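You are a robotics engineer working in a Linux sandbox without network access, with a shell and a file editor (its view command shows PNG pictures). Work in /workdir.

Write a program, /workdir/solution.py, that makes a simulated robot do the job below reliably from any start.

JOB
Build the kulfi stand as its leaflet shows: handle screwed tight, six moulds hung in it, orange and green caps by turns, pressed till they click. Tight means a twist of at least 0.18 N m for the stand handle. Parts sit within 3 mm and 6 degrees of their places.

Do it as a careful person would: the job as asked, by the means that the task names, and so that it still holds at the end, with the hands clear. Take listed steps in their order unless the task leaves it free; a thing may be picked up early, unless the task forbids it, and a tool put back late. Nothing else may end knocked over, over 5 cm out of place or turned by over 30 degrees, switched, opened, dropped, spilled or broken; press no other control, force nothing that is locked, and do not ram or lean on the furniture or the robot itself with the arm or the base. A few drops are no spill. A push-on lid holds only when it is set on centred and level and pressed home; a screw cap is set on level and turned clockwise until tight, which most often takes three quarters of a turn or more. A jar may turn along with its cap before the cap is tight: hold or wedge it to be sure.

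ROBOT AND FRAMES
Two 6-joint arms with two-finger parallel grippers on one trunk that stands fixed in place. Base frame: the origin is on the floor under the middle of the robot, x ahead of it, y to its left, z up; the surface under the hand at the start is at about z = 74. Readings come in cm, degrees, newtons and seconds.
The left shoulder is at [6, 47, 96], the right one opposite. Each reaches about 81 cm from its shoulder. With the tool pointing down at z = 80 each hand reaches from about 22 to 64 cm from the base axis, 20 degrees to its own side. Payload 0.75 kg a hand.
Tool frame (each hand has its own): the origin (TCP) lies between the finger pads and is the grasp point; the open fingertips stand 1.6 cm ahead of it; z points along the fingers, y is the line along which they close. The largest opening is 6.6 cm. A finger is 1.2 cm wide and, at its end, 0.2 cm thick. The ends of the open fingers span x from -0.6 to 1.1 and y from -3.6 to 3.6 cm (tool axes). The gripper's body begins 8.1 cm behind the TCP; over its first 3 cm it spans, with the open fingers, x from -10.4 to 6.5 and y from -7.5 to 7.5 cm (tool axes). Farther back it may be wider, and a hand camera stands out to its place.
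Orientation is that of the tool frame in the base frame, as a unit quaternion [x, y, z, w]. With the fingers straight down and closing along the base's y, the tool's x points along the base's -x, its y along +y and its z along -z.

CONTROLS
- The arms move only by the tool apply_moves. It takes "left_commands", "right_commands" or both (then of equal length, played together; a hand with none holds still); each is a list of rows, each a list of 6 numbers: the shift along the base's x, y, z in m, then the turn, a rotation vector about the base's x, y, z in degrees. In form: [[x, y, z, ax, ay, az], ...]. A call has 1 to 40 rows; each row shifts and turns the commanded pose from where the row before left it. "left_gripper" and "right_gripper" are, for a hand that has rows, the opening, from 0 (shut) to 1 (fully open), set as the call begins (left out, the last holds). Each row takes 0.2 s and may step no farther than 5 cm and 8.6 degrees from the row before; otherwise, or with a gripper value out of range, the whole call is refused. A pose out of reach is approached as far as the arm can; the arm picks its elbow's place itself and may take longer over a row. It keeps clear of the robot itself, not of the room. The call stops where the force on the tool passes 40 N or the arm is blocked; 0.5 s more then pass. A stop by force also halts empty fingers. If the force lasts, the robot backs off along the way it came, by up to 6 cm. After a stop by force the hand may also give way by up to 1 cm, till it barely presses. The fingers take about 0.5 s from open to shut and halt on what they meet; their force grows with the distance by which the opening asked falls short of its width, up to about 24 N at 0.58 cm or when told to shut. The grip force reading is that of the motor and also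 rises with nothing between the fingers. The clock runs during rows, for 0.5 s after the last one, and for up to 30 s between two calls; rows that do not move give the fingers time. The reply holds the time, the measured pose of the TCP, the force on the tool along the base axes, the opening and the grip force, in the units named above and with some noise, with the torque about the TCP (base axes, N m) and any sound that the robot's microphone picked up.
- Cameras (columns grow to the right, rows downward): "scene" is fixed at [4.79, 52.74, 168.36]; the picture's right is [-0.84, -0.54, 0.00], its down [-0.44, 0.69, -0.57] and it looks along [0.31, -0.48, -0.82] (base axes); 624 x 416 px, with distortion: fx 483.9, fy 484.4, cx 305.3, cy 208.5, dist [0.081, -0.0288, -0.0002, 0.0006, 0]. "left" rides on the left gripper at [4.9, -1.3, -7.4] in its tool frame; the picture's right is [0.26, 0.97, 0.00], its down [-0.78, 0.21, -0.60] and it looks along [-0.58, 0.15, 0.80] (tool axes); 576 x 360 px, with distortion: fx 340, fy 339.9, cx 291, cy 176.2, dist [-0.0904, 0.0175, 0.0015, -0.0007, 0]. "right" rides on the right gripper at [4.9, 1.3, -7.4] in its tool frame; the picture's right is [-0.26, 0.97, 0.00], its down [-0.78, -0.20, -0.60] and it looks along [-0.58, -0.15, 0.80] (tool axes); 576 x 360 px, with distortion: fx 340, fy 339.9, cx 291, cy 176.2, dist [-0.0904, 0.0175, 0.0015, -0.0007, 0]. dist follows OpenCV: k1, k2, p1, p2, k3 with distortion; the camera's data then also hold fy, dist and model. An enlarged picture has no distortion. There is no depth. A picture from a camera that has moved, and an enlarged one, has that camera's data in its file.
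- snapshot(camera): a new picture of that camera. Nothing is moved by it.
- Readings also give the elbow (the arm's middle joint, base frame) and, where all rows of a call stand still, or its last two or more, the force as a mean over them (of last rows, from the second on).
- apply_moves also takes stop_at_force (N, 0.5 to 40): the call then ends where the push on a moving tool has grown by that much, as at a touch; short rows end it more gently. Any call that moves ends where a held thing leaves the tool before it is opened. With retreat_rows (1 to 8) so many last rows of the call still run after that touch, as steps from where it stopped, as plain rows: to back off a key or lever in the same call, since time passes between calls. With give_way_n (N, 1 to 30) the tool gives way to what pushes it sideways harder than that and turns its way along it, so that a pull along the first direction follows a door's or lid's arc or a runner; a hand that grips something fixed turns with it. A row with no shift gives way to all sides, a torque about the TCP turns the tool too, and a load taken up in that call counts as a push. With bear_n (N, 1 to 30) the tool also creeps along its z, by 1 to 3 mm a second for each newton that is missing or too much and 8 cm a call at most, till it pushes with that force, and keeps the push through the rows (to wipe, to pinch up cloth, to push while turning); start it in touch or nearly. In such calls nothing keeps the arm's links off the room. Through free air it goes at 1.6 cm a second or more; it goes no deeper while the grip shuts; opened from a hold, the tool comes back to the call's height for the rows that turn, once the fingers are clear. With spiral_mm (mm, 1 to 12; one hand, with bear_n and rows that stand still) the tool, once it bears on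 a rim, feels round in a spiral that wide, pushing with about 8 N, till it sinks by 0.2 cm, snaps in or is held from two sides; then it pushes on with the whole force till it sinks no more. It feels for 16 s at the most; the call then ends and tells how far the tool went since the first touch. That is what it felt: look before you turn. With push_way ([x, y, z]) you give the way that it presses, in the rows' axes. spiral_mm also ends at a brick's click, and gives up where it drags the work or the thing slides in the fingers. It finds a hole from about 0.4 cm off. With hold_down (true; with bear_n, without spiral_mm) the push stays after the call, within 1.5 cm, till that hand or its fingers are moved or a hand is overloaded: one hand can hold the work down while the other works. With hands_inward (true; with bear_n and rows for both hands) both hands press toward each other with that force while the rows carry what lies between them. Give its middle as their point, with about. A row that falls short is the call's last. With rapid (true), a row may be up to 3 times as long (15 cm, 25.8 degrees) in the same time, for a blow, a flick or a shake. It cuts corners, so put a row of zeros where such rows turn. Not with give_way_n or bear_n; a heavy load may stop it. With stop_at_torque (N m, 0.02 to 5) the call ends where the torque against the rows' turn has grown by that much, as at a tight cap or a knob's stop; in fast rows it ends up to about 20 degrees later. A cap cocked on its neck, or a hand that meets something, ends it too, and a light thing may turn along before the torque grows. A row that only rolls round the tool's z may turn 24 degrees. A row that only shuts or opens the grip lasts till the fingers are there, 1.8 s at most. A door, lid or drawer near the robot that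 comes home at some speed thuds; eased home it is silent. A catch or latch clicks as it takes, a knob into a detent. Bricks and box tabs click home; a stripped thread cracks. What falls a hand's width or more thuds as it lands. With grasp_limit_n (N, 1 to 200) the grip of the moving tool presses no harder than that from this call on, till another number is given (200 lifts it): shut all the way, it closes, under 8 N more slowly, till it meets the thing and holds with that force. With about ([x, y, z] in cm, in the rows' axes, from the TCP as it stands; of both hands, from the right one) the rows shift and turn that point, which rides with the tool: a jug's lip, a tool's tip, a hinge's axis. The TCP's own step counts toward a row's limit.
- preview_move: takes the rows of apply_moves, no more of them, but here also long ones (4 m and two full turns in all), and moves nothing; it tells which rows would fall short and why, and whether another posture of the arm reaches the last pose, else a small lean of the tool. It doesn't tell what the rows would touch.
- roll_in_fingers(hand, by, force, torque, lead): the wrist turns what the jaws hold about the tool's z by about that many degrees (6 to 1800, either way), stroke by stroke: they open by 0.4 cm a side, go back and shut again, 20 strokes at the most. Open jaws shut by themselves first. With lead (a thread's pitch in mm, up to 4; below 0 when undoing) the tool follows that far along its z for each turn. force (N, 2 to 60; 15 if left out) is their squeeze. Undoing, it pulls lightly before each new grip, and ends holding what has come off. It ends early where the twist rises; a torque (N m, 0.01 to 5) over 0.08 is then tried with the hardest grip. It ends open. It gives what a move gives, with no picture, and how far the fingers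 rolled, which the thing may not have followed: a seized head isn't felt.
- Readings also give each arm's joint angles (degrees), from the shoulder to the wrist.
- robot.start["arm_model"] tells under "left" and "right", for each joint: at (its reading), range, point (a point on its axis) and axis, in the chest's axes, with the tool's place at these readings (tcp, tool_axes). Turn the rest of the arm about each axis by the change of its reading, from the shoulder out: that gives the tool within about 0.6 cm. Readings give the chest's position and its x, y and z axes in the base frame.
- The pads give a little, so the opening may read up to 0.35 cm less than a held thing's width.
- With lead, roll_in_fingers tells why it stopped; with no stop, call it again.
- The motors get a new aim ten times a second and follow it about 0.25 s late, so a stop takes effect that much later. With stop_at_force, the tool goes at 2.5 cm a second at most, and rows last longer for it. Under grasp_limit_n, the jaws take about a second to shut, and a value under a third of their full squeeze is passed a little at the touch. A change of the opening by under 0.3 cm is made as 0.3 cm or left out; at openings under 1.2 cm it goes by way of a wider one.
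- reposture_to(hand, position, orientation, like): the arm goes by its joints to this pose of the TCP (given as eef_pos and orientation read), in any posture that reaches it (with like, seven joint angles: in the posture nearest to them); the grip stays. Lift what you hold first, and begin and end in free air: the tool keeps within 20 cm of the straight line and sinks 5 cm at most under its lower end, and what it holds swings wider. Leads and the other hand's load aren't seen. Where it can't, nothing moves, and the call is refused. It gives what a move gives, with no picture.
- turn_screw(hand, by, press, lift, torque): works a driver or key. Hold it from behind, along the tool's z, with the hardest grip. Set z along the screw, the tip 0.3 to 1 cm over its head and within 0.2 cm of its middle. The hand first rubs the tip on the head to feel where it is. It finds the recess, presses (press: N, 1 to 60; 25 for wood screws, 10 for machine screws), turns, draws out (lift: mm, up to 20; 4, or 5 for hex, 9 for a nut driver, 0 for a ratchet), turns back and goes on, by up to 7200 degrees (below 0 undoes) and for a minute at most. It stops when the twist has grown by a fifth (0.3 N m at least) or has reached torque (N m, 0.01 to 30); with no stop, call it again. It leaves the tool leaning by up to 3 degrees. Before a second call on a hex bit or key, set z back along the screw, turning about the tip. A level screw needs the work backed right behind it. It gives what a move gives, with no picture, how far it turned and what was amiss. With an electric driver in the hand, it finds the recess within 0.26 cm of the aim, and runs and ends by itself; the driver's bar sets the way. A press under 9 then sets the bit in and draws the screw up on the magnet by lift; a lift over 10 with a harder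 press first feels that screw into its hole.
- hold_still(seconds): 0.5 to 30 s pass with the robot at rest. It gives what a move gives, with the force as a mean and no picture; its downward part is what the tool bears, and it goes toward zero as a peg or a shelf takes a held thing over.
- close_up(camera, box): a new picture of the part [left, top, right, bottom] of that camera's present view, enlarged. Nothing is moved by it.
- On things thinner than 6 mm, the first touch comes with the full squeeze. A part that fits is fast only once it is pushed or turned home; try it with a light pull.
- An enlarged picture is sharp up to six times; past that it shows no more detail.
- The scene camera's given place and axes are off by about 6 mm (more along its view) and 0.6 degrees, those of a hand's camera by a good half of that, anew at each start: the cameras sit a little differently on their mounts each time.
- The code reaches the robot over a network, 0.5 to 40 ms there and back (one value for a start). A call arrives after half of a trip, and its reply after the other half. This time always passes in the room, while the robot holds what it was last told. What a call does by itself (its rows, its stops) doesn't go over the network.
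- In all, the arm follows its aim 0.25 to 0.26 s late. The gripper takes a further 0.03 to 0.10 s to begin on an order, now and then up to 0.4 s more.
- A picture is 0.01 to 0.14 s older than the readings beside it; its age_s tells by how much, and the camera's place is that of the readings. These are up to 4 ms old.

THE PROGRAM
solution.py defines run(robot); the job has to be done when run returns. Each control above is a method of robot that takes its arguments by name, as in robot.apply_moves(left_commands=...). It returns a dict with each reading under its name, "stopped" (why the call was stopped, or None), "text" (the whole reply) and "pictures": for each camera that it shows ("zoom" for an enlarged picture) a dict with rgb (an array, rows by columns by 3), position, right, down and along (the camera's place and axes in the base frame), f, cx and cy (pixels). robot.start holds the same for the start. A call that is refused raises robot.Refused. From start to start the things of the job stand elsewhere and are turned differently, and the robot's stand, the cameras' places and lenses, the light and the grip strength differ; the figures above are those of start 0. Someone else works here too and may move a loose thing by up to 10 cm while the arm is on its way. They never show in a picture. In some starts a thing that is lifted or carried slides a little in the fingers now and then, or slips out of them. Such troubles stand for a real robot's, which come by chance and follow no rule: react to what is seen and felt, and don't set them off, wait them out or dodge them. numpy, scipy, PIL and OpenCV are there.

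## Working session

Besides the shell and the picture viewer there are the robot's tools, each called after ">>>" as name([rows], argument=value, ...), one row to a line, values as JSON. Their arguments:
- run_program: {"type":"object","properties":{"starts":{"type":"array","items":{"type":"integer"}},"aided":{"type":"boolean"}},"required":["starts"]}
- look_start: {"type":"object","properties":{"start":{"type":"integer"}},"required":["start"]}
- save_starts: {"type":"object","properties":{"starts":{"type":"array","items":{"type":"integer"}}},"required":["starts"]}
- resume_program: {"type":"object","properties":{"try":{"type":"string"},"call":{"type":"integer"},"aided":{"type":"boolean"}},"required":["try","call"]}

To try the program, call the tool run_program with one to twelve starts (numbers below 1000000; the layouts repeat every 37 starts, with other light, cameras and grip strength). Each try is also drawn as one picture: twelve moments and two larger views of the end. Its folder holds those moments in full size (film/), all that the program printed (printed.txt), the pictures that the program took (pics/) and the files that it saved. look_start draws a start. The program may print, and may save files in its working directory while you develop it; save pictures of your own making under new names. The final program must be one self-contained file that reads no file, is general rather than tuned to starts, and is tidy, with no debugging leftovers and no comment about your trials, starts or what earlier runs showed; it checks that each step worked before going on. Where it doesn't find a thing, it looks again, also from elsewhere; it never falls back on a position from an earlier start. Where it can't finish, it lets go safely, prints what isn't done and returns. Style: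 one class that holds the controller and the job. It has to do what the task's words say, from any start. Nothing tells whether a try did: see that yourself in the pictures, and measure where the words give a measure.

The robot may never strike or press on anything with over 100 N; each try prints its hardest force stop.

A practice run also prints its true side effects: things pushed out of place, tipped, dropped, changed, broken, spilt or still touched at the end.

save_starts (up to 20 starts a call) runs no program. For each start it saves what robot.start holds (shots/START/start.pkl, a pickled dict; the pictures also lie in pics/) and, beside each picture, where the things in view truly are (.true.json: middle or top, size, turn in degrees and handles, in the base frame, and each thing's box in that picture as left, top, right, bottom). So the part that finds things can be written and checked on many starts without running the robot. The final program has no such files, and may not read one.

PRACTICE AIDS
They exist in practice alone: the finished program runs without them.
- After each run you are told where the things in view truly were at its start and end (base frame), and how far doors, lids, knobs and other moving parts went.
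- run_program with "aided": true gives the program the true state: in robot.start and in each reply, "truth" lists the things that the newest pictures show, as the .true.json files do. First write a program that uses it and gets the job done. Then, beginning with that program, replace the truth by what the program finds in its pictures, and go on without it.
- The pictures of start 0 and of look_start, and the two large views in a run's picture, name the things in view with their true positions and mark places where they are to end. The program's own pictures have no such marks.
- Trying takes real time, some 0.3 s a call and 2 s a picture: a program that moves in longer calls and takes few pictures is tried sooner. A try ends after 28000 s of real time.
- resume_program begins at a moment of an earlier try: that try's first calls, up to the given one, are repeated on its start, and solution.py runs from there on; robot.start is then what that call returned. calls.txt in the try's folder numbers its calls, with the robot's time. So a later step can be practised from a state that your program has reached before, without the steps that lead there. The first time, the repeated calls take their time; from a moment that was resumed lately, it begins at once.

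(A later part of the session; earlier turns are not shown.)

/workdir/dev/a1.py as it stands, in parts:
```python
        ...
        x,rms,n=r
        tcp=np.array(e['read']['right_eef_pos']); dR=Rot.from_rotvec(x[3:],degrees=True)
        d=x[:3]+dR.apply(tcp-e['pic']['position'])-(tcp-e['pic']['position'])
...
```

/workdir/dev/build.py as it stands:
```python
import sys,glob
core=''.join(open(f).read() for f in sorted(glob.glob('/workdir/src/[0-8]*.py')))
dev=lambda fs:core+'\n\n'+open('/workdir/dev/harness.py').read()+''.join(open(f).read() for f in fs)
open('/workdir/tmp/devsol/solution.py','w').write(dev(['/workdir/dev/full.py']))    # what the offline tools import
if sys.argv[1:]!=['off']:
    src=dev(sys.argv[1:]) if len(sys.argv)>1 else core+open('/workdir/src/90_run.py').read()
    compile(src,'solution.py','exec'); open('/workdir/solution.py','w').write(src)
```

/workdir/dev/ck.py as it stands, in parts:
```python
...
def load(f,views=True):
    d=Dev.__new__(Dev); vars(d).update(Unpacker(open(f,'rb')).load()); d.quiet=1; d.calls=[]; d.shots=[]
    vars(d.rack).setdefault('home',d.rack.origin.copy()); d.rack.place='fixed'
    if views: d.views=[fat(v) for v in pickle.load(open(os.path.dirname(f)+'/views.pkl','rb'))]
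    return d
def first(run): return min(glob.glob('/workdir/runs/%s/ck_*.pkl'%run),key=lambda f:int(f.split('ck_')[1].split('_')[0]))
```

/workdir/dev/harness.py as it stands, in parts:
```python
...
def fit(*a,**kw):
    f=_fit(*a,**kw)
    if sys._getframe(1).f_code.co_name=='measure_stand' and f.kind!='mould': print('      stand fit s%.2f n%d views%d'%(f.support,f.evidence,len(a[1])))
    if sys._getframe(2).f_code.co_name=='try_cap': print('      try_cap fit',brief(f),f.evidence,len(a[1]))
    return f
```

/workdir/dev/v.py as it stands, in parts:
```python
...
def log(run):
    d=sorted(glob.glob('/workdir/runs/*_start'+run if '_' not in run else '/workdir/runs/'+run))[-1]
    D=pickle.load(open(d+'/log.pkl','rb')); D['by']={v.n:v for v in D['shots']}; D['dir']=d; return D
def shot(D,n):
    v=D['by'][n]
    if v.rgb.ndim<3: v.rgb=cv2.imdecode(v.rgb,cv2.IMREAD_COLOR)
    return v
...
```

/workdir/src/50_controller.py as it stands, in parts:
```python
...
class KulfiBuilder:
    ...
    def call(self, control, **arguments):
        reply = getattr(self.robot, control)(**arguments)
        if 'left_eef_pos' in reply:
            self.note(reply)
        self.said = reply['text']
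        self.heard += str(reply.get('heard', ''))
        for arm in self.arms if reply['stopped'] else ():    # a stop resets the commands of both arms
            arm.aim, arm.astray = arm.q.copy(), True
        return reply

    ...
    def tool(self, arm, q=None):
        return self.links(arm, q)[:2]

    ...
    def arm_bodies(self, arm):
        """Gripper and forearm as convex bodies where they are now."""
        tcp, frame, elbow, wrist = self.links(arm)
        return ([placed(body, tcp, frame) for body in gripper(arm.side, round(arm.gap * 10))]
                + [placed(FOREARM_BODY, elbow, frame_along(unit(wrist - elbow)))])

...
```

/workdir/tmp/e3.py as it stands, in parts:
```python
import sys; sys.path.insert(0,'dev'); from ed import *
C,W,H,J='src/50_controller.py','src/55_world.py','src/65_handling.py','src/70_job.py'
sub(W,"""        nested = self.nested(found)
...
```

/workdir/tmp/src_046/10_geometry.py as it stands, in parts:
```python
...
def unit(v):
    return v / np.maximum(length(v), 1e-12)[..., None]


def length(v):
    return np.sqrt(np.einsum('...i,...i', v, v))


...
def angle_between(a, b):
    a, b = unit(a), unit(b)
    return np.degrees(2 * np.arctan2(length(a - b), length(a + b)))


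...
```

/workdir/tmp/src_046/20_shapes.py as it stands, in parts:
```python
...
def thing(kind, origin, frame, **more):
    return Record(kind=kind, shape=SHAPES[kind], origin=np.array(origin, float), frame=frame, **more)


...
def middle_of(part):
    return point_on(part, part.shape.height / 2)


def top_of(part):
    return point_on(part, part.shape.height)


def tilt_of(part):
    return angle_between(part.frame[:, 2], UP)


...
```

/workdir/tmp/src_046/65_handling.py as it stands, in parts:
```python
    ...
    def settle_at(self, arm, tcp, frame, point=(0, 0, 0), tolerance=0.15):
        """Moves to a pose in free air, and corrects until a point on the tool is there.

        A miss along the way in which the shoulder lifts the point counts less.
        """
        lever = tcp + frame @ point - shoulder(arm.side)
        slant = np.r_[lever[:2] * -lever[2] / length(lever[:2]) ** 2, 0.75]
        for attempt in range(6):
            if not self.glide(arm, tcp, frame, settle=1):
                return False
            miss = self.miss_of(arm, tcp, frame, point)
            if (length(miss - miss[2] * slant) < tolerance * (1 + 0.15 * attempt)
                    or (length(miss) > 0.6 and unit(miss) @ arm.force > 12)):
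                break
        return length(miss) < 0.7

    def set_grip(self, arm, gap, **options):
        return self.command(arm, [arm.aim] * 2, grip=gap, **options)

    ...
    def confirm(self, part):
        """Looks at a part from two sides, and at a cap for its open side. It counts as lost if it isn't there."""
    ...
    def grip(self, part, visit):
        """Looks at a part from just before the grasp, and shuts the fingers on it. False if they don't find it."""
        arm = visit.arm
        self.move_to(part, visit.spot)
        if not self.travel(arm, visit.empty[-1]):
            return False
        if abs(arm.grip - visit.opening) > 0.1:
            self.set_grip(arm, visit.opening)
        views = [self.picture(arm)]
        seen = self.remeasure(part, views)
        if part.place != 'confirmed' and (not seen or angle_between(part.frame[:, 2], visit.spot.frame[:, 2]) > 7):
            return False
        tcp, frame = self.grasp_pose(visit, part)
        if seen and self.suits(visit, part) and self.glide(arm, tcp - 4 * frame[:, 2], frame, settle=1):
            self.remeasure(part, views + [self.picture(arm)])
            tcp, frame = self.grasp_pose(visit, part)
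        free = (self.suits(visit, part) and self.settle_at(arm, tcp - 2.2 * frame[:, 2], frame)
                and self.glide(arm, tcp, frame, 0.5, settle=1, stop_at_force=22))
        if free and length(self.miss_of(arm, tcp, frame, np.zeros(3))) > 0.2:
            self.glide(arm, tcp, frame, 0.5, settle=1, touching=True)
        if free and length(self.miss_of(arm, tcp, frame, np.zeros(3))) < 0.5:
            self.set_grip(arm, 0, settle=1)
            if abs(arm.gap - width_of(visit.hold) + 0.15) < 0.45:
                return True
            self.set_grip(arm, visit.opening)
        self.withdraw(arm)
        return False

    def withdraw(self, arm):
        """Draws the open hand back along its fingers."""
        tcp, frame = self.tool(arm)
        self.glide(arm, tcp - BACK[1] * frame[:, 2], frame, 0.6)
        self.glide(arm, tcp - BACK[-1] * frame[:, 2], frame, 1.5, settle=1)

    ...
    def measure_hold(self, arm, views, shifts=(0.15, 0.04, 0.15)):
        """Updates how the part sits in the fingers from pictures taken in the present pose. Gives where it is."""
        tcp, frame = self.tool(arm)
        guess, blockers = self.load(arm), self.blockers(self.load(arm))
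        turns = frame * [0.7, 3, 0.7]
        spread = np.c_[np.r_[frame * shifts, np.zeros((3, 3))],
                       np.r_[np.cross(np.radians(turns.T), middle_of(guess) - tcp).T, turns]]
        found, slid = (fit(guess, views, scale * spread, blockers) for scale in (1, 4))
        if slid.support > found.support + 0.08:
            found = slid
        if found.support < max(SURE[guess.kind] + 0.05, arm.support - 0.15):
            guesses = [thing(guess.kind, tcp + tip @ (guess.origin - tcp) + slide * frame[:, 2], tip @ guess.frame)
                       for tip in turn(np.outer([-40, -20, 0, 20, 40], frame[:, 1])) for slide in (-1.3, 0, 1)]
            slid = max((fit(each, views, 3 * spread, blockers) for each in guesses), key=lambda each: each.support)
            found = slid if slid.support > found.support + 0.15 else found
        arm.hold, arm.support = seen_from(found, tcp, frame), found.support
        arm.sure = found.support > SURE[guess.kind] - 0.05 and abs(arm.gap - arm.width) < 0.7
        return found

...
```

View /workdir/tmp/a.png

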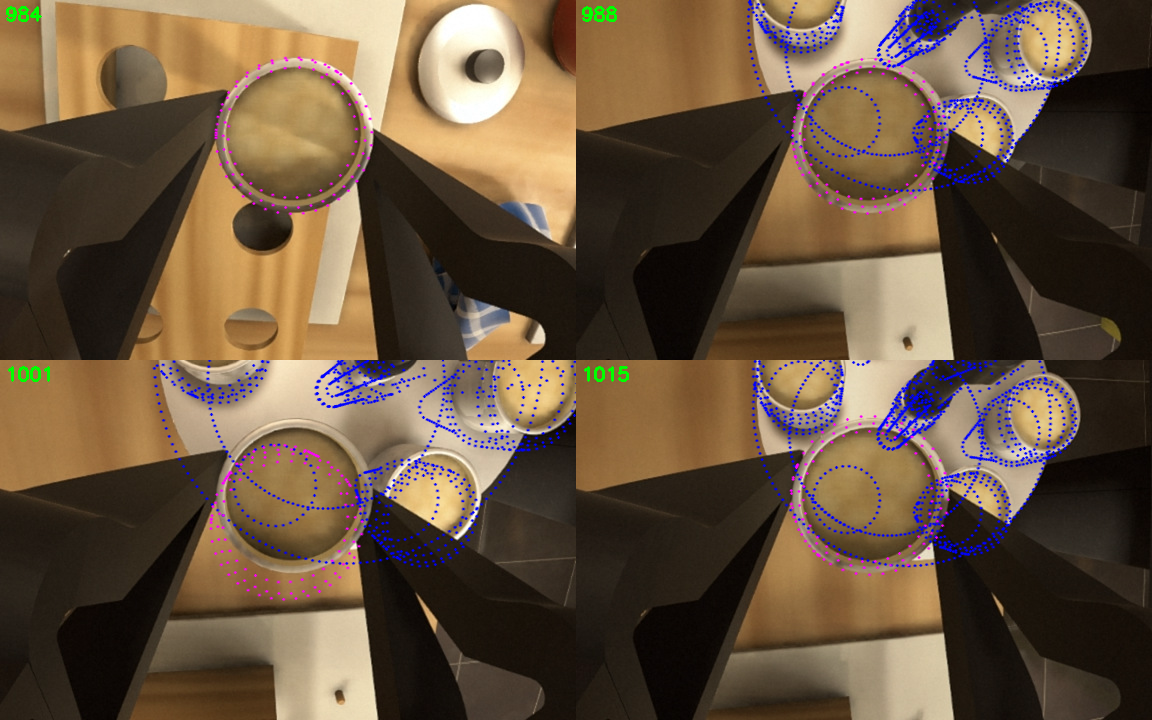

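```bash
cd /workdir && python3 dev/build.py off && cd dev && cat ck.py | head -20 && cat > t57.py <<'E'
from v import *
import ck
rows=[]
for run in sys.argv[1:]:
    D=log(run); d=ck.load(ck.first(run)); C={c['n']:c for c in D['calls']}
    for v in D['shots']:
        H=[m for m in v.model if m[3]=='held' and m[0]=='mould']
        if not H: continue
        g=thing(*H[0][:3])
        if length(top_of(g)-v.eye)>12: continue
        for i,a in enumerate(d.arms): a.q=C[v.n]['qs'][i]; a.gap=C[max(m for m in C if m<=v.n and C[m]['control']=='apply_moves')]['reply'][a.name+'_finger_gap']
        arm=min(d.arms,key=lambda a:length(d.tool(a)[0]-top_of(g))); tcp,frame=d.tool(arm)
        ang=angle_between(v.eye-top_of(g),g.frame[:,2])
        if ang>25: continue
        T=min([t for t in v.truth if t['name']=='kulfi mould'],key=lambda t:length(middle_of(g)-t['centre']))
        out=[]
        for ty in (3,1,0.5):
            turns=frame*[0.7,ty,0.7]
            spread=np.c_[np.r_[frame*(0.15,0.04,0.15),np.zeros((3,3))],np.r_[np.cross(np.radians(turns.T),middle_of(g)-tcp).T,turns]]
            f,s=(fit(g,[shot(D,v.n)],k*spread,d.arm_bodies(arm)) for k in (1,4))
            out.append('%4.1f/%.2f (%4.1f/%.2f)'%(angle_between(f.frame[:,2],g.frame[:,2]),f.support,angle_between(s.frame[:,2],g.frame[:,2]),s.support))
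        print(run[-3:],v.n,'ang %2.0f guess t%4.1f true %d'%(ang,tilt_of(g),T['tilt']),*out)
E
python3 t57.py 047_start127 048_start137 048_start138 | head -50
```

```text
import sys,glob,pickle,time,os; sys.path.insert(0,'/workdir/tmp/devsol')
import solution as S; from solution import *
def load(f,views=True):
    d=Dev.__new__(Dev); vars(d).update(Unpacker(open(f,'rb')).load()); d.quiet=1; d.calls=[]; d.shots=[]
    vars(d.rack).setdefault('home',d.rack.origin.copy()); d.rack.place='fixed'
    if views: d.views=[fat(v) for v in pickle.load(open(os.path.dirname(f)+'/views.pkl','rb'))]
    return d
def first(run): return min(glob.glob('/workdir/runs/%s/ck_*.pkl'%run),key=lambda f:int(f.split('ck_')[1].split('_')[0]))
127 571 ang  9 guess t 1.4 true 0  1.7/0.72 ( 2.7/0.71)  0.9/0.72 ( 2.0/0.71)  0.2/0.74 ( 1.8/0.71)
127 579 ang  9 guess t 0.4 true 0  2.2/0.71 ( 2.4/0.70)  1.0/0.70 ( 2.3/0.69)  0.4/0.69 ( 1.9/0.68)
127 590 ang  9 guess t 0.1 true 0  1.6/0.67 ( 2.1/0.65)  0.9/0.67 ( 2.1/0.66)  0.5/0.66 ( 1.6/0.66)
127 922 ang 13 guess t 3.4 true 1  1.9/0.68 ( 3.5/0.57)  0.3/0.65 ( 3.8/0.65)  0.2/0.63 ( 3.6/0.66)
127 926 ang 14 guess t 0.4 true 2  1.3/0.65 ( 3.3/0.69)  1.4/0.67 ( 3.1/0.65)  1.1/0.68 ( 1.9/0.69)
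127 948 ang 16 guess t 2.0 true 2  3.0/0.64 (11.0/0.53)  2.1/0.66 ( 3.7/0.65)  1.8/0.67 ( 2.4/0.63)
127 953 ang 15 guess t 0.5 true 1  0.9/0.65 ( 0.8/0.67)  1.0/0.61 ( 2.3/0.65)  0.8/0.64 ( 2.0/0.65)
127 958 ang 14 guess t 0.6 true 1  0.9/0.66 ( 5.2/0.66)  0.9/0.63 ( 6.1/0.66)  0.7/0.63 ( 4.2/0.65)
127 984 ang 13 guess t 0.9 true 1  4.7/0.67 (10.2/0.71)  1.0/0.64 ( 1.6/0.69)  0.6/0.63 ( 1.5/0.69)
127 988 ang  9 guess t 0.8 true 8  4.4/0.64 ( 6.3/0.66)  1.4/0.61 ( 7.5/0.73)  0.3/0.66 ( 7.0/0.72)
127 1001 ang 18 guess t 0.1 true 0  1.3/0.53 ( 6.4/0.70)  0.9/0.50 ( 1.2/0.70)  0.3/0.69 ( 1.4/0.69)
127 1010 ang  8 guess t 5.1 true 8  1.1/0.63 ( 2.2/0.64)  0.4/0.68 ( 1.5/0.67)  0.1/0.68 ( 1.2/0.69)
127 1015 ang  8 guess t 0.3 true 13  1.2/0.68 ( 3.7/0.66)  0.6/0.69 ( 6.6/0.75)  0.2/0.67 ( 6.3/0.74)
127 1026 ang 18 guess t 0.3 true 0  3.8/0.46 ( 5.9/0.69)  1.4/0.46 ( 1.1/0.69)  0.7/0.44 ( 3.6/0.47)
127 1036 ang  8 guess t 0.9 true 13  1.2/0.64 ( 7.3/0.66)  0.3/0.62 ( 5.3/0.73)  0.2/0.63 ( 5.4/0.73)
127 1041 ang  8 guess t 0.6 true 13  1.7/0.69 ( 3.5/0.72)  0.6/0.69 ( 3.5/0.71)  0.4/0.69 ( 3.5/0.71)
127 1048 ang  8 guess t 0.8 true 15  1.1/0.71 ( 2.3/0.72)  0.6/0.72 ( 4.9/0.72)  0.2/0.71 ( 2.5/0.72)
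127 1051 ang  8 guess t 0.3 true 14  0.7/0.72 ( 0.8/0.71)  0.4/0.71 ( 2.0/0.72)  0.3/0.72 ( 1.9/0.72)
137 435 ang 17 guess t 0.5 true 0  1.6/0.66 ( 3.4/0.68)  1.1/0.65 ( 5.8/0.68)  1.2/0.65 ( 1.8/0.67)
137 440 ang 15 guess t 0.7 true 1  0.7/0.71 ( 0.8/0.71)  0.8/0.76 ( 0.6/0.71)  0.7/0.75 ( 0.9/0.76)
137 454 ang 17 guess t 0.3 true 0  6.5/0.53 (13.2/0.50)  1.0/0.59 ( 9.7/0.51)  0.7/0.58 ( 2.6/0.56)
137 533 ang 10 guess t 1.3 true 1  0.2/0.67 ( 2.8/0.68)  0.4/0.69 ( 1.3/0.72)  0.0/0.68 ( 1.9/0.65)
137 538 ang  9 guess t 0.4 true 5  0.8/0.71 ( 1.5/0.70)  0.4/0.71 ( 1.4/0.70)  0.2/0.70 ( 1.0/0.71)
137 549 ang 14 guess t 1.0 true 2  1.1/0.79 ( 1.3/0.78)  0.6/0.78 ( 1.3/0.79)  0.3/0.78 ( 1.0/0.78)
137 675 ang 25 guess t 0.3 true 2  0.4/0.73 ( 0.5/0.73)  0.4/0.73 ( 0.5/0.73)  0.4/0.73 ( 0.5/0.74)
138 611 ang 21 guess t 0.4 true 0  5.8/0.50 ( 0.6/0.65)  1.5/0.55 ( 1.3/0.65)  0.6/0.47 ( 0.7/0.66)
138 616 ang 16 guess t 0.1 true 6  5.0/0.72 ( 5.0/0.72)  0.2/0.54 ( 5.0/0.72)  0.1/0.55 ( 2.3/0.58)
138 629 ang 24 guess t 0.4 true 1  1.5/0.67 ( 1.6/0.67)  1.4/0.68 ( 1.6/0.67)  1.3/0.66 ( 1.6/0.68)
138 663 ang 24 guess t 0.5 true 0  1.4/0.66 (10.4/0.63)  1.3/0.66 ( 2.1/0.66)  0.7/0.66 ( 0.5/0.66)
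```

```bash
cd /workdir && cat > tmp/e.py <<'E'
import sys; sys.path.insert(0,'dev'); from ed import *
sub('src/65_handling.py',"        turns = frame * [0.7, 3, 0.7]\n","        end_on = guess.kind == 'mould' and angle_between(views[0].eye - top_of(guess), guess.frame[:, 2]) < 25\n        turns = frame * [0.7, 1 if end_on else 3, 0.7]    # seen end on, a mould hardly shows its tilt\n")
E
python3 tmp/e.py; W=200 ./q 047 124 536 556 | grep -v "rate \|grip = True" | head -20;  W=200 ./q 048 134 540 558 | grep -v "rate \|grip = True" | head -20; sed -n '545,552p' runs/048_start134/calls.txt | cut -c1-200
```

```text
[536 652s] measure_hold = mould[44.58 22.42 87.41] t0.6 s0.66 off[-0.42 0.32 0.41] tilt0
[539 657s] resync left
[540 657s] measure_hold = mould[32.97 -3.95 88.08] t0.2 s0.63 off[-0.33 0.35 0.38] tilt0
[540 657s] bring = visit(left lean3 tilt3 az180 c0.97 o5.8)
[546 670s] measure_hold = mould[32.97 -4.07 87.71] t0.1 s0.71 off[-0.33 0.23 0.01] tilt0
[546 670s] measure_stand = True
[546 670s] > put left mould[33.16 -3.87 80.28] t0.0 5.80
[546 670s] > enters_hole left mould[33.16 -3.87 80.28] t0.0
[548 671s] settle_at left [33.56 -3.83 90.14] * = False
[550 673s] enters_hole = False
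[550 673s] put = False
[550 673s] hang_mould = False
[556 682s] measure_stand = True
[556 682s] > hang_mould
[556 682s] > fetch [mould[44.66 22.32 79.66] t2.4] [mould[33.21 -4. 79.9] t0.0, mould[23.42 3.62 79.9] t0.0 ..4]
[540 637s] measure_hold = mould[55.36 25. 87.4] t1.1 s0.80 off[0.16 0.1 0.3] tilt1
[543 642s] measure_hold = mould[45.16 -5.01 88.2] t0.6 s0.73 off[0.16 0.09 0.3] tilt2
[543 642s] bring = visit(left lean40 tilt40 az-105 c0.91 o5.8)
[549 653s] measure_hold = mould[45.27 -5.1 87.85] t1.9 s0.70 off[0.17 0. -0.05] tilt2
[549 653s] measure_stand = True
[549 653s] > put left mould[44.89 -5.07 80.35] t0.0 5.80
[549 653s] > enters_hole left mould[44.89 -5.07 80.35] t0.0
[551 654s] settle_at left [45.12 -4.53 89.95] * = False
[553 656s] enters_hole = False
[553 656s] put = False
[553 656s] hang_mould = False
545 645.5 s apply_moves
546 645.5 s close_up
547 645.7 s preview_move
548 652.6 s apply_moves
549 652.6 s close_up
550 653.0 s preview_move
551 654.2 s apply_moves
552 654.2 s preview_move
```

```bash
cd /workdir && W=170 ./a 048 138 | tail -42 | cut -c1-170
```

```text
== 138
[224 258s] sinks_over = False
[242 278s] sinks_over = False
[527 604s] STOPPED apply_moves stopped in row 3 (left hand): the torque grew by the amount asked; the commanded pose is now the measured one
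[535 607s] tighten left = 0.72
[551 625s] plan_move = None
[595 708s] plan_move = None
[787 1028s] hang_mould = False
[1001 1541s] hang_mould = False
[1185 1783s] press_home = False
[1602 2215s] VERDICT s1 d1 h1 m6 c6 ogogog
[1602 2215s] real 3256 s, cpu 593 s, 336 MB
```

```bash
cd /workdir/dev && python3 - <<'E'
from v import *
for run,ns in (('047_start124',(547,548,549,550)),('048_start134',(550,551,552,553))):
    D=log(run); C={c['n']:c for c in D['calls']}
    for n in ns:
        c=C[n]; print(run,n,c['control'],repr(c['reply']['text'][:130]),np.round(c['qs'][0]-c['aims'][0],1),c['reply'].get('left_eef_pos'),c['reply'].get('left_contact_force'),c['reply'].get('right_eef_pos'))
E
cd ..; W=150 ./q 048 138 640 1010 | grep "nudge\|> fetch\|hang_mould =\|plan_transfer\|take =\|slide" | cut -c1-150 | head -50
```

```text
047_start124 547 preview_move 'every row is in reach' [-0.  -0.2  2.3 -0.1 -1.  -0.3] None None None
047_start124 548 apply_moves 'time_s: 671.4\nleft_eef_pos: [33.81, -4.17, 88.93]\nleft_orientation: [0.018, 0.999, -0.026, -0.034]\nleft_contact_force: [7.7, -11.7' [-0.4  0.6  5.3 -0.  -3.6 -0.9] [33.81, -4.17, 88.93] [7.7, -11.7, 0.2] [20.3, -6.83, 93.32]
047_start124 549 preview_move 'every row is in reach' [ 0.1  3.5 -0.4 -0.1  0.6 -0. ] None None None
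047_start124 550 apply_moves 'time_s: 672.7\nleft_eef_pos: [33.56, -4.38, 92.11]\nleft_orientation: [0.018, 0.999, -0.039, -0.026]\nleft_contact_force: [4.5, -7.4,' [ 0.4  1.6 -2.8 -0.1  3.1  0.6] [33.56, -4.38, 92.11] [4.5, -7.4, -0.4] [20.3, -6.83, 93.32]
048_start134 550 preview_move 'every row is in reach' [ 0.1  0.   1.8 -0.3 -0.7 -0.1] None None None
048_start134 551 apply_moves 'time_s: 654.2\nleft_eef_pos: [44.89, -4.53, 89.44]\nleft_orientation: [-0.562, 0.744, -0.225, -0.284]\nleft_contact_force: [-4.7, 2.5' [-0.2  1.1  4.4  2.2 -2.3 -2.1] [44.89, -4.53, 89.44] [-4.7, 2.5, 0.1] [54.13, -16.24, 93.28]
048_start134 552 preview_move 'every row is in reach' [ 0.3  0.2  1.1 -0.4 -0.5  0.1] None None None
048_start134 553 apply_moves 'time_s: 655.5\nleft_eef_pos: [45.09, -4.59, 91.62]\nleft_orientation: [-0.556, 0.751, -0.234, -0.267]\nleft_contact_force: [0.3, -0.6' [ 0.7 -1.5 -0.3 -2.8  0.4  1.5] [45.09, -4.59, 91.62] [0.3, -0.6, -3.8] [54.13, -16.24, 93.28]
[641 792s] hang_mould = True
[641 792s] > fetch [mould[70.24 40.56 75.93] t82.8] [mould[50.1 6.81 80.61] t0.0, mould[39.68 13.52 80.61] t0.0 ..4]
[641 792s] > fetch [mould[53.84 39.39 79.95] t0.2, mould[50.08 24.53 79.53] t0.3 ..3] [mould[50.1 6.81 80.61] t0.0]
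[692 887s] hang_mould = True
[692 887s] > fetch [mould[70.24 40.56 75.93] t82.8] [mould[39.64 13.72 80.39] t0.0, mould[50.36 13.16 80.39] t0.0 ..3]
[692 887s] > fetch [mould[50.08 24.53 79.53] t0.3, mould[62.25 25.14 79.59] t0.4] [mould[39.64 13.72 80.39] t0.0]
[737 958s] hang_mould = True
[737 958s] > fetch [mould[70.24 40.56 75.93] t82.8] [mould[50.42 13.02 80.51] t0.0, mould[45.2 16.36 80.51] t0.0]
[737 958s] > fetch [mould[62.25 25.14 79.59] t0.4] [mould[50.42 13.02 80.51] t0.0]
[787 1028s] hang_mould = True
[787 1028s] > fetch [mould[70.24 40.56 75.93] t82.8] [mould[45.25 16.35 80.41] t0.0]
[787 1028s] hang_mould = False
[796 1068s] > fetch [mould[70.24 40.56 75.93] t82.8] [mould[45.21 16.33 80.25] t0.0]
[803 1101s] > nudge mould[70.08 40.61 76.29] t85.7
[803 1101s] plan_nudge mould[70.08 40.61 76.29] t85.7 = visit(left lean-35 tilt35 az-165 c2.23 o1.6)
[818 1143s] nudge = True
[825 1152s] > nudge mould[70.51 40.61 76.28] t85.1
[825 1152s] plan_nudge mould[70.51 40.61 76.28] t85.1 = visit(left lean-35 tilt35 az165 c3.35 o1.6)
[838 1193s] nudge = True
[845 1203s] > nudge mould[70.46 40.6 76.08] t78.7
[845 1203s] plan_nudge mould[70.46 40.6 76.08] t78.7 = visit(left lean-35 tilt35 az165 c3.10 o1.6)
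[860 1245s] nudge = True
[867 1256s] > nudge mould[70.47 40.6 76.08] t77.8
[867 1256s] plan_nudge mould[70.47 40.6 76.08] t77.8 = visit(left lean-35 tilt35 az165 c3.13 o1.6)
[880 1296s] nudge = True
[888 1307s] > nudge mould[70.45 40.61 76.08] t77.2
[888 1307s] plan_nudge mould[70.45 40.61 76.08] t77.2 = visit(left lean-35 tilt35 az165 c3.05 o1.6)
[901 1348s] nudge = True
[908 1358s] > nudge mould[70.45 40.59 76.06] t77.0
[908 1358s] plan_nudge mould[70.45 40.59 76.06] t77.0 = visit(left lean-35 tilt35 az165 c3.07 o1.6)
[921 1399s] nudge = True
[928 1406s] > nudge mould[70.47 40.59 76.05] t76.8
[928 1406s] plan_nudge mould[70.47 40.59 76.05] t76.8 = visit(left lean-35 tilt35 az165 c3.06 o1.6)
[941 1447s] nudge = True
[948 1457s] > nudge mould[70.42 40.57 76.06] t77.0
[948 1457s] plan_nudge mould[70.42 40.57 76.06] t77.0 = visit(left lean-35 tilt35 az165 c3.05 o1.6)
[961 1498s] nudge = True
[961 1498s] > fetch [mould[44.66 3.94 80.25] t0.0, mould[39.43 7.27 80.25] t0.0 ..5] [mould[45.21 16.33 80.25] t0.0]
[1001 1541s] hang_mould = False
```

```bash
cd /workdir && W=170 ./q 048 138 961 1120 | grep "nudge\|> fetch\|hang_mould =\|plan_\|take\|slide\|put" | cut -c1-190 | head -30; sed -n 398,440p src/65_handling.py; grep -n "def plan_nudge" -A60 src/60_planning.py | cut -d- -f2-; cd dev; python3 v.py 048_start138 842 845 864 867
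```

```text
[961 1498s] nudge = True
[961 1498s] > fetch [mould[44.66 3.94 80.25] t0.0, mould[39.43 7.27 80.25] t0.0 ..5] [mould[45.21 16.33 80.25] t0.0]
[961 1498s] plan_move = plan(0.47 visit(left lean-10 tilt10 az120 c0.18 o5.8) -> visit(left lean-10 tilt10 az120 c0.17 o5.8))
[961 1498s] > take mould[39.71 13.47 80.25] t0.0 visit(left lean-10 tilt10 az120 c0.18 o5.8)
[986 1530s] > put left mould[45.26 16.31 80.55] t0.0 5.80
[1001 1541s] put = True
[1001 1541s] hang_mould = False
[1011 1558s] > fetch [mould[70.42 40.57 76.06] t77.0] [mould[39.77 13.54 80.34] t0.0]
[1017 1569s] plan_move = plan(22.11 visit(left lean-105 tilt28 az-180 c0.88 o5.8) -> visit(left lean-105 tilt30 az139 c1.28 o5.8))
[1017 1569s] > take mould[70.42 40.54 76.07] t77.4 visit(left lean-105 tilt28 az-180 c0.88 o5.8)
[1035 1619s] > put left mould[58.45 16.23 75.81] t79.0 5.80
[1045 1626s] put = True
[1045 1626s] plan_move = plan(11.87 visit(left lean-90 tilt14 az140 c2.78 o5.8) -> visit(left lean-90 tilt19 az-135 c0.58 o5.8))
[1045 1626s] > take mould[59.11 16.61 76.01] t75.9 visit(left lean-90 tilt14 az140 c2.78 o5.8)
[1066 1662s] > put left mould[58.45 16.23 75.81] t79.0 5.80
[1076 1671s] put = True
[1076 1671s] plan_move = plan(3.90 visit(left lean-70 tilt16 az-138 c1.05 o5.8) -> visit(left lean-70 tilt70 az180 c1.70 o5.3))
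[1076 1671s] > take mould[58.57 16.19 76.06] t76.3 visit(left lean-70 tilt16 az-138 c1.05 o5.8)
[1107 1709s] > put left mould[39.88 13.51 80.52] t0.0 5.30
        """Gets one of the parts into a hand, held so that it can be put at a goal. Gives that arm, or None."""
        for attempt in range(9):
            for arm in self.arms:
                if any(arm.held is part for part in parts) and arm.sure and self.plan_placing(arm, goals):
                    return arm
            self.free_hands()
            found = [part for part in parts if self.locate(part)]
            plan = self.plan_move(found, goals) or (self.plan_clearing(found, goals) if self.failures else None)
            unchecked = [part for part in found if part.place == 'loose']
            if plan is None and self.failures and unchecked and not attempt:
                for part in unchecked:
                    self.confirm(part)
            elif plan is None:
                if not (self.failures and self.make_room(found, goals)):
                    return None
            elif not self.take(plan.part, plan.take):
                plan.part.misses += 1
            elif any(plan.put.spot is goal for goal in goals):
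                return plan.take.arm
            else:
                self.set_down(plan.take.arm, [plan.put.spot])
        return None

    def deliver(self, parts, goals):
        """Takes one of the parts and brings it to above one of the goals. Gives that visit, or None."""
        arm = self.fetch(parts, goals)
        visit = arm and self.bring(arm, goals)
        return visit if visit and arm.sure else None

    def put_aside(self, part, area):
        """Moves a loose part to a spot away from an area, given by points."""
        visit = self.deliver([part], self.parking_spots(part, area))
        return bool(visit) and self.put(visit.arm, visit.spot, visit.opening)

241:    def plan_nudge(self, part):
        """The best stroke of the fingertips that draws a lying part to where it has more room or is nearer, or None."""
        skin, points, rolls = skin_of(part), self.obstacles(part), 45 < tilt_of(part) < 135
        if middle_of(part)[2] > BOARD_TOP + 2.6 or not (rolls or part.kind in CAPS):
            return None
        around = KDTree(points[:, :2])

        def drawback(shift):
            moved = skin + shift
            reach = min(length((middle_of(part) + shift - shoulder(arm.side))[:2]) for arm in self.arms)
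            blocked = (((self.ground(moved) > moved[:, 2] + 0.5) & (self.ground(moved) > self.ground(skin))).sum() > 3
                       or moved[:, 0].min() < min(self.table_edge.origin[0] + 4, skin[:, 0].min()))
            return max(reach - 56, 0) - min(around.query(moved[:, :2])[0].min(), 7) + 9 * blocked

        spots = []
        for (height, _, _), azimuth in product(GRIPS[part.kind] + LAST_GRIPS[part.kind][1:3] * int(rolls),
                                               range(0, 360, 90 if rolls else 30)):
            way, touch = heading(azimuth + bearing(part.frame[:, 2])), point_on(part, height)
            touch[2] = skin[length((skin - touch)[:, :2]) < (0.9 if rolls else 2), 2].max()
            gain = drawback(0 * way) - drawback(2 * way)
            if gain > 0.3:
                spots.append(thing('fingertip', touch + (-0.7 if rolls else 1.3) * way, np.eye(3), cost=8 - 3 * gain,
                                   way=np.outer([1.5, 3], way), misses=part.misses))
        visits = [visit for arm in self.arms for hold in fingertip_holds() for visit in self.visits(arm, hold, spots)]
        return self.best_visit(sorted(visits, key=lambda visit: visit.cost), np.r_[points, skin - 0.8 * UP])

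    def plan_pull(self, parts, goals):
        """A place nearer to the robot for the mould board, if that frees a part that lies behind the rack; or None."""
        rack, home = self.rack, self.rack.origin
        behind = [part for part in parts if (middle_of(part) - home) @ rack.frame[:, 0] > BOARD[0]]
        beside = [part for part in self.others() if not over_board(rack, middle_of(part))]
        rack.origin = place = rack.home - 11 * rack.frame[:, 0]
        helps = (length(place - home) > 2 and not any(over_board(rack, skin_of(part)).any() for part in beside)
                 and (any(self.plan_nudge(part) for part in behind) or self.plan_move(behind, goals)))
        rack.origin = home
        return place if helps else None

    def viewpoints(self, arm, point, distances, leans, seen):
        """Free postures from which the arm's camera sees a point: near the present one, unlike the views seen."""
        grid = np.array(list(product(distances, range(0, 360, 15), leans, range(0, 360, 20))), float).T
        tcps, frames = aimed_camera(arm.side, point, *grid)
        qs, eyes = self.joints_for(arm, tcps, frames), tcps + frames @ lens_place(arm.side)
        cost = (0.004 * length(qs - arm.q) + 0.02 * grid[0] + np.maximum(1 - joint_room(qs) / 12, 0)
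                + 0.15 * self.chance.random(len(qs)))
        for view in seen:
            cost += 4 * np.maximum(1 - angle_between(eyes - point, view.eye - point) / 70, 0)
        other = self.other(arm)
        bodies = bodies_of(part for part in self.others() if length(skin_of(part) - point).min() > 2.3)
        bodies += [PLATFORM, *self.leaflet, *(self.arm_bodies(other)[2:] if other.held else [])]
        points = self.surroundings(arm) if other.held else self.obstacles()
        probes = point + 1.2 * np.r_[np.zeros((1, 3)), heading(90.0 * np.arange(4)), [UP]]
        given = []
        for covered, k in product((1, 4, 6), [k for k in np.argsort(cost) if joint_room(qs[k]) > 3][:400]):
            if (all(length(qs[k] - q) > 30 for q in given) and hidden(probes, eyes[k], bodies).sum() <= covered
                    and self.hand_room(arm, qs[k], FULL_GAP, points) > 2.3):
                given.append(qs[k])
                yield qs[k]
```

View /workdir/tmp/a.png

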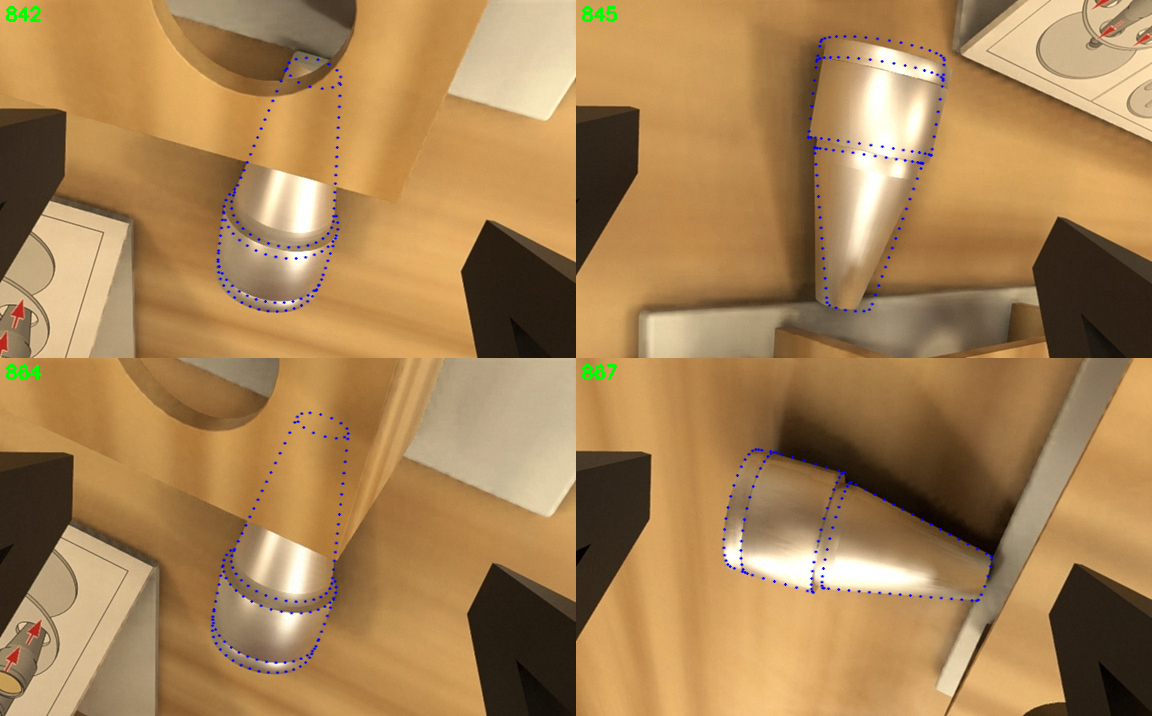

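```bash
cd /workdir && cat > tmp/e.py <<'E'
import sys; sys.path.insert(0,'dev'); from ed import *
sub('src/65_handling.py','''        arm = visit.arm
        self.set_grip(arm, 0)
''','''        arm, before = visit.arm, middle_of(part)
        self.set_grip(arm, 0)
''')
sub('src/65_handling.py','''        self.withdraw(arm)
        part.place = 'doubtful'
        return True
''','''        self.withdraw(arm)
        self.confirm(part)
        return part.place == 'lost' or length(middle_of(part) - before) > 0.4
''')
sub('src/65_handling.py','''            if (length(miss - miss[2] * slant) < tolerance * (1 + 0.15 * attempt)
                    or (length(miss) > 0.6 and unit(miss) @ arm.force > 12)):
                break
''','''            there = length(miss) < 0.7 and length(miss - miss[2] * slant) < tolerance * (1 + 0.15 * attempt)
            if there or (length(miss) > 0.6 and unit(miss) @ arm.force > 12 + 4 * (not attempt)):
                break
''')
E
python3 tmp/e.py; python3 dev/build.py && python3 dev/lint.py; cp -r src tmp/src_051
```

```text
undefined {'error'}
undefined self set()
unused {'__init__'}
long [] lines 2522
```

```bash
cd /workdir && python3 - <<'E'
import sys; sys.path.insert(0,'dev'); from ed import *
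sub('src/65_handling.py',"arm.force > 12 + 4 * (not attempt))","arm.force > 15)")
E
python3 dev/build.py off && timeout 500 ./s 0 5 2>&1 | tail -5 | cut -c1-200; python3 dev/build.py && python3 dev/lint.py; rm -r tmp/src_051; cp -r src tmp/src_051; cp solution.py tmp/final_051.py; df -h . | tail -1
```

```text
5 OK [37. -4.] [59, 53] 83s fR sL dR hL mL mR mL mL mL mL mL mL oR gR gR oR oR gR
undefined {'error'}
undefined self set()
unused {'__init__'}
long [] lines 2522
/dev/vda        252G  7.2G   75G   9% /
```

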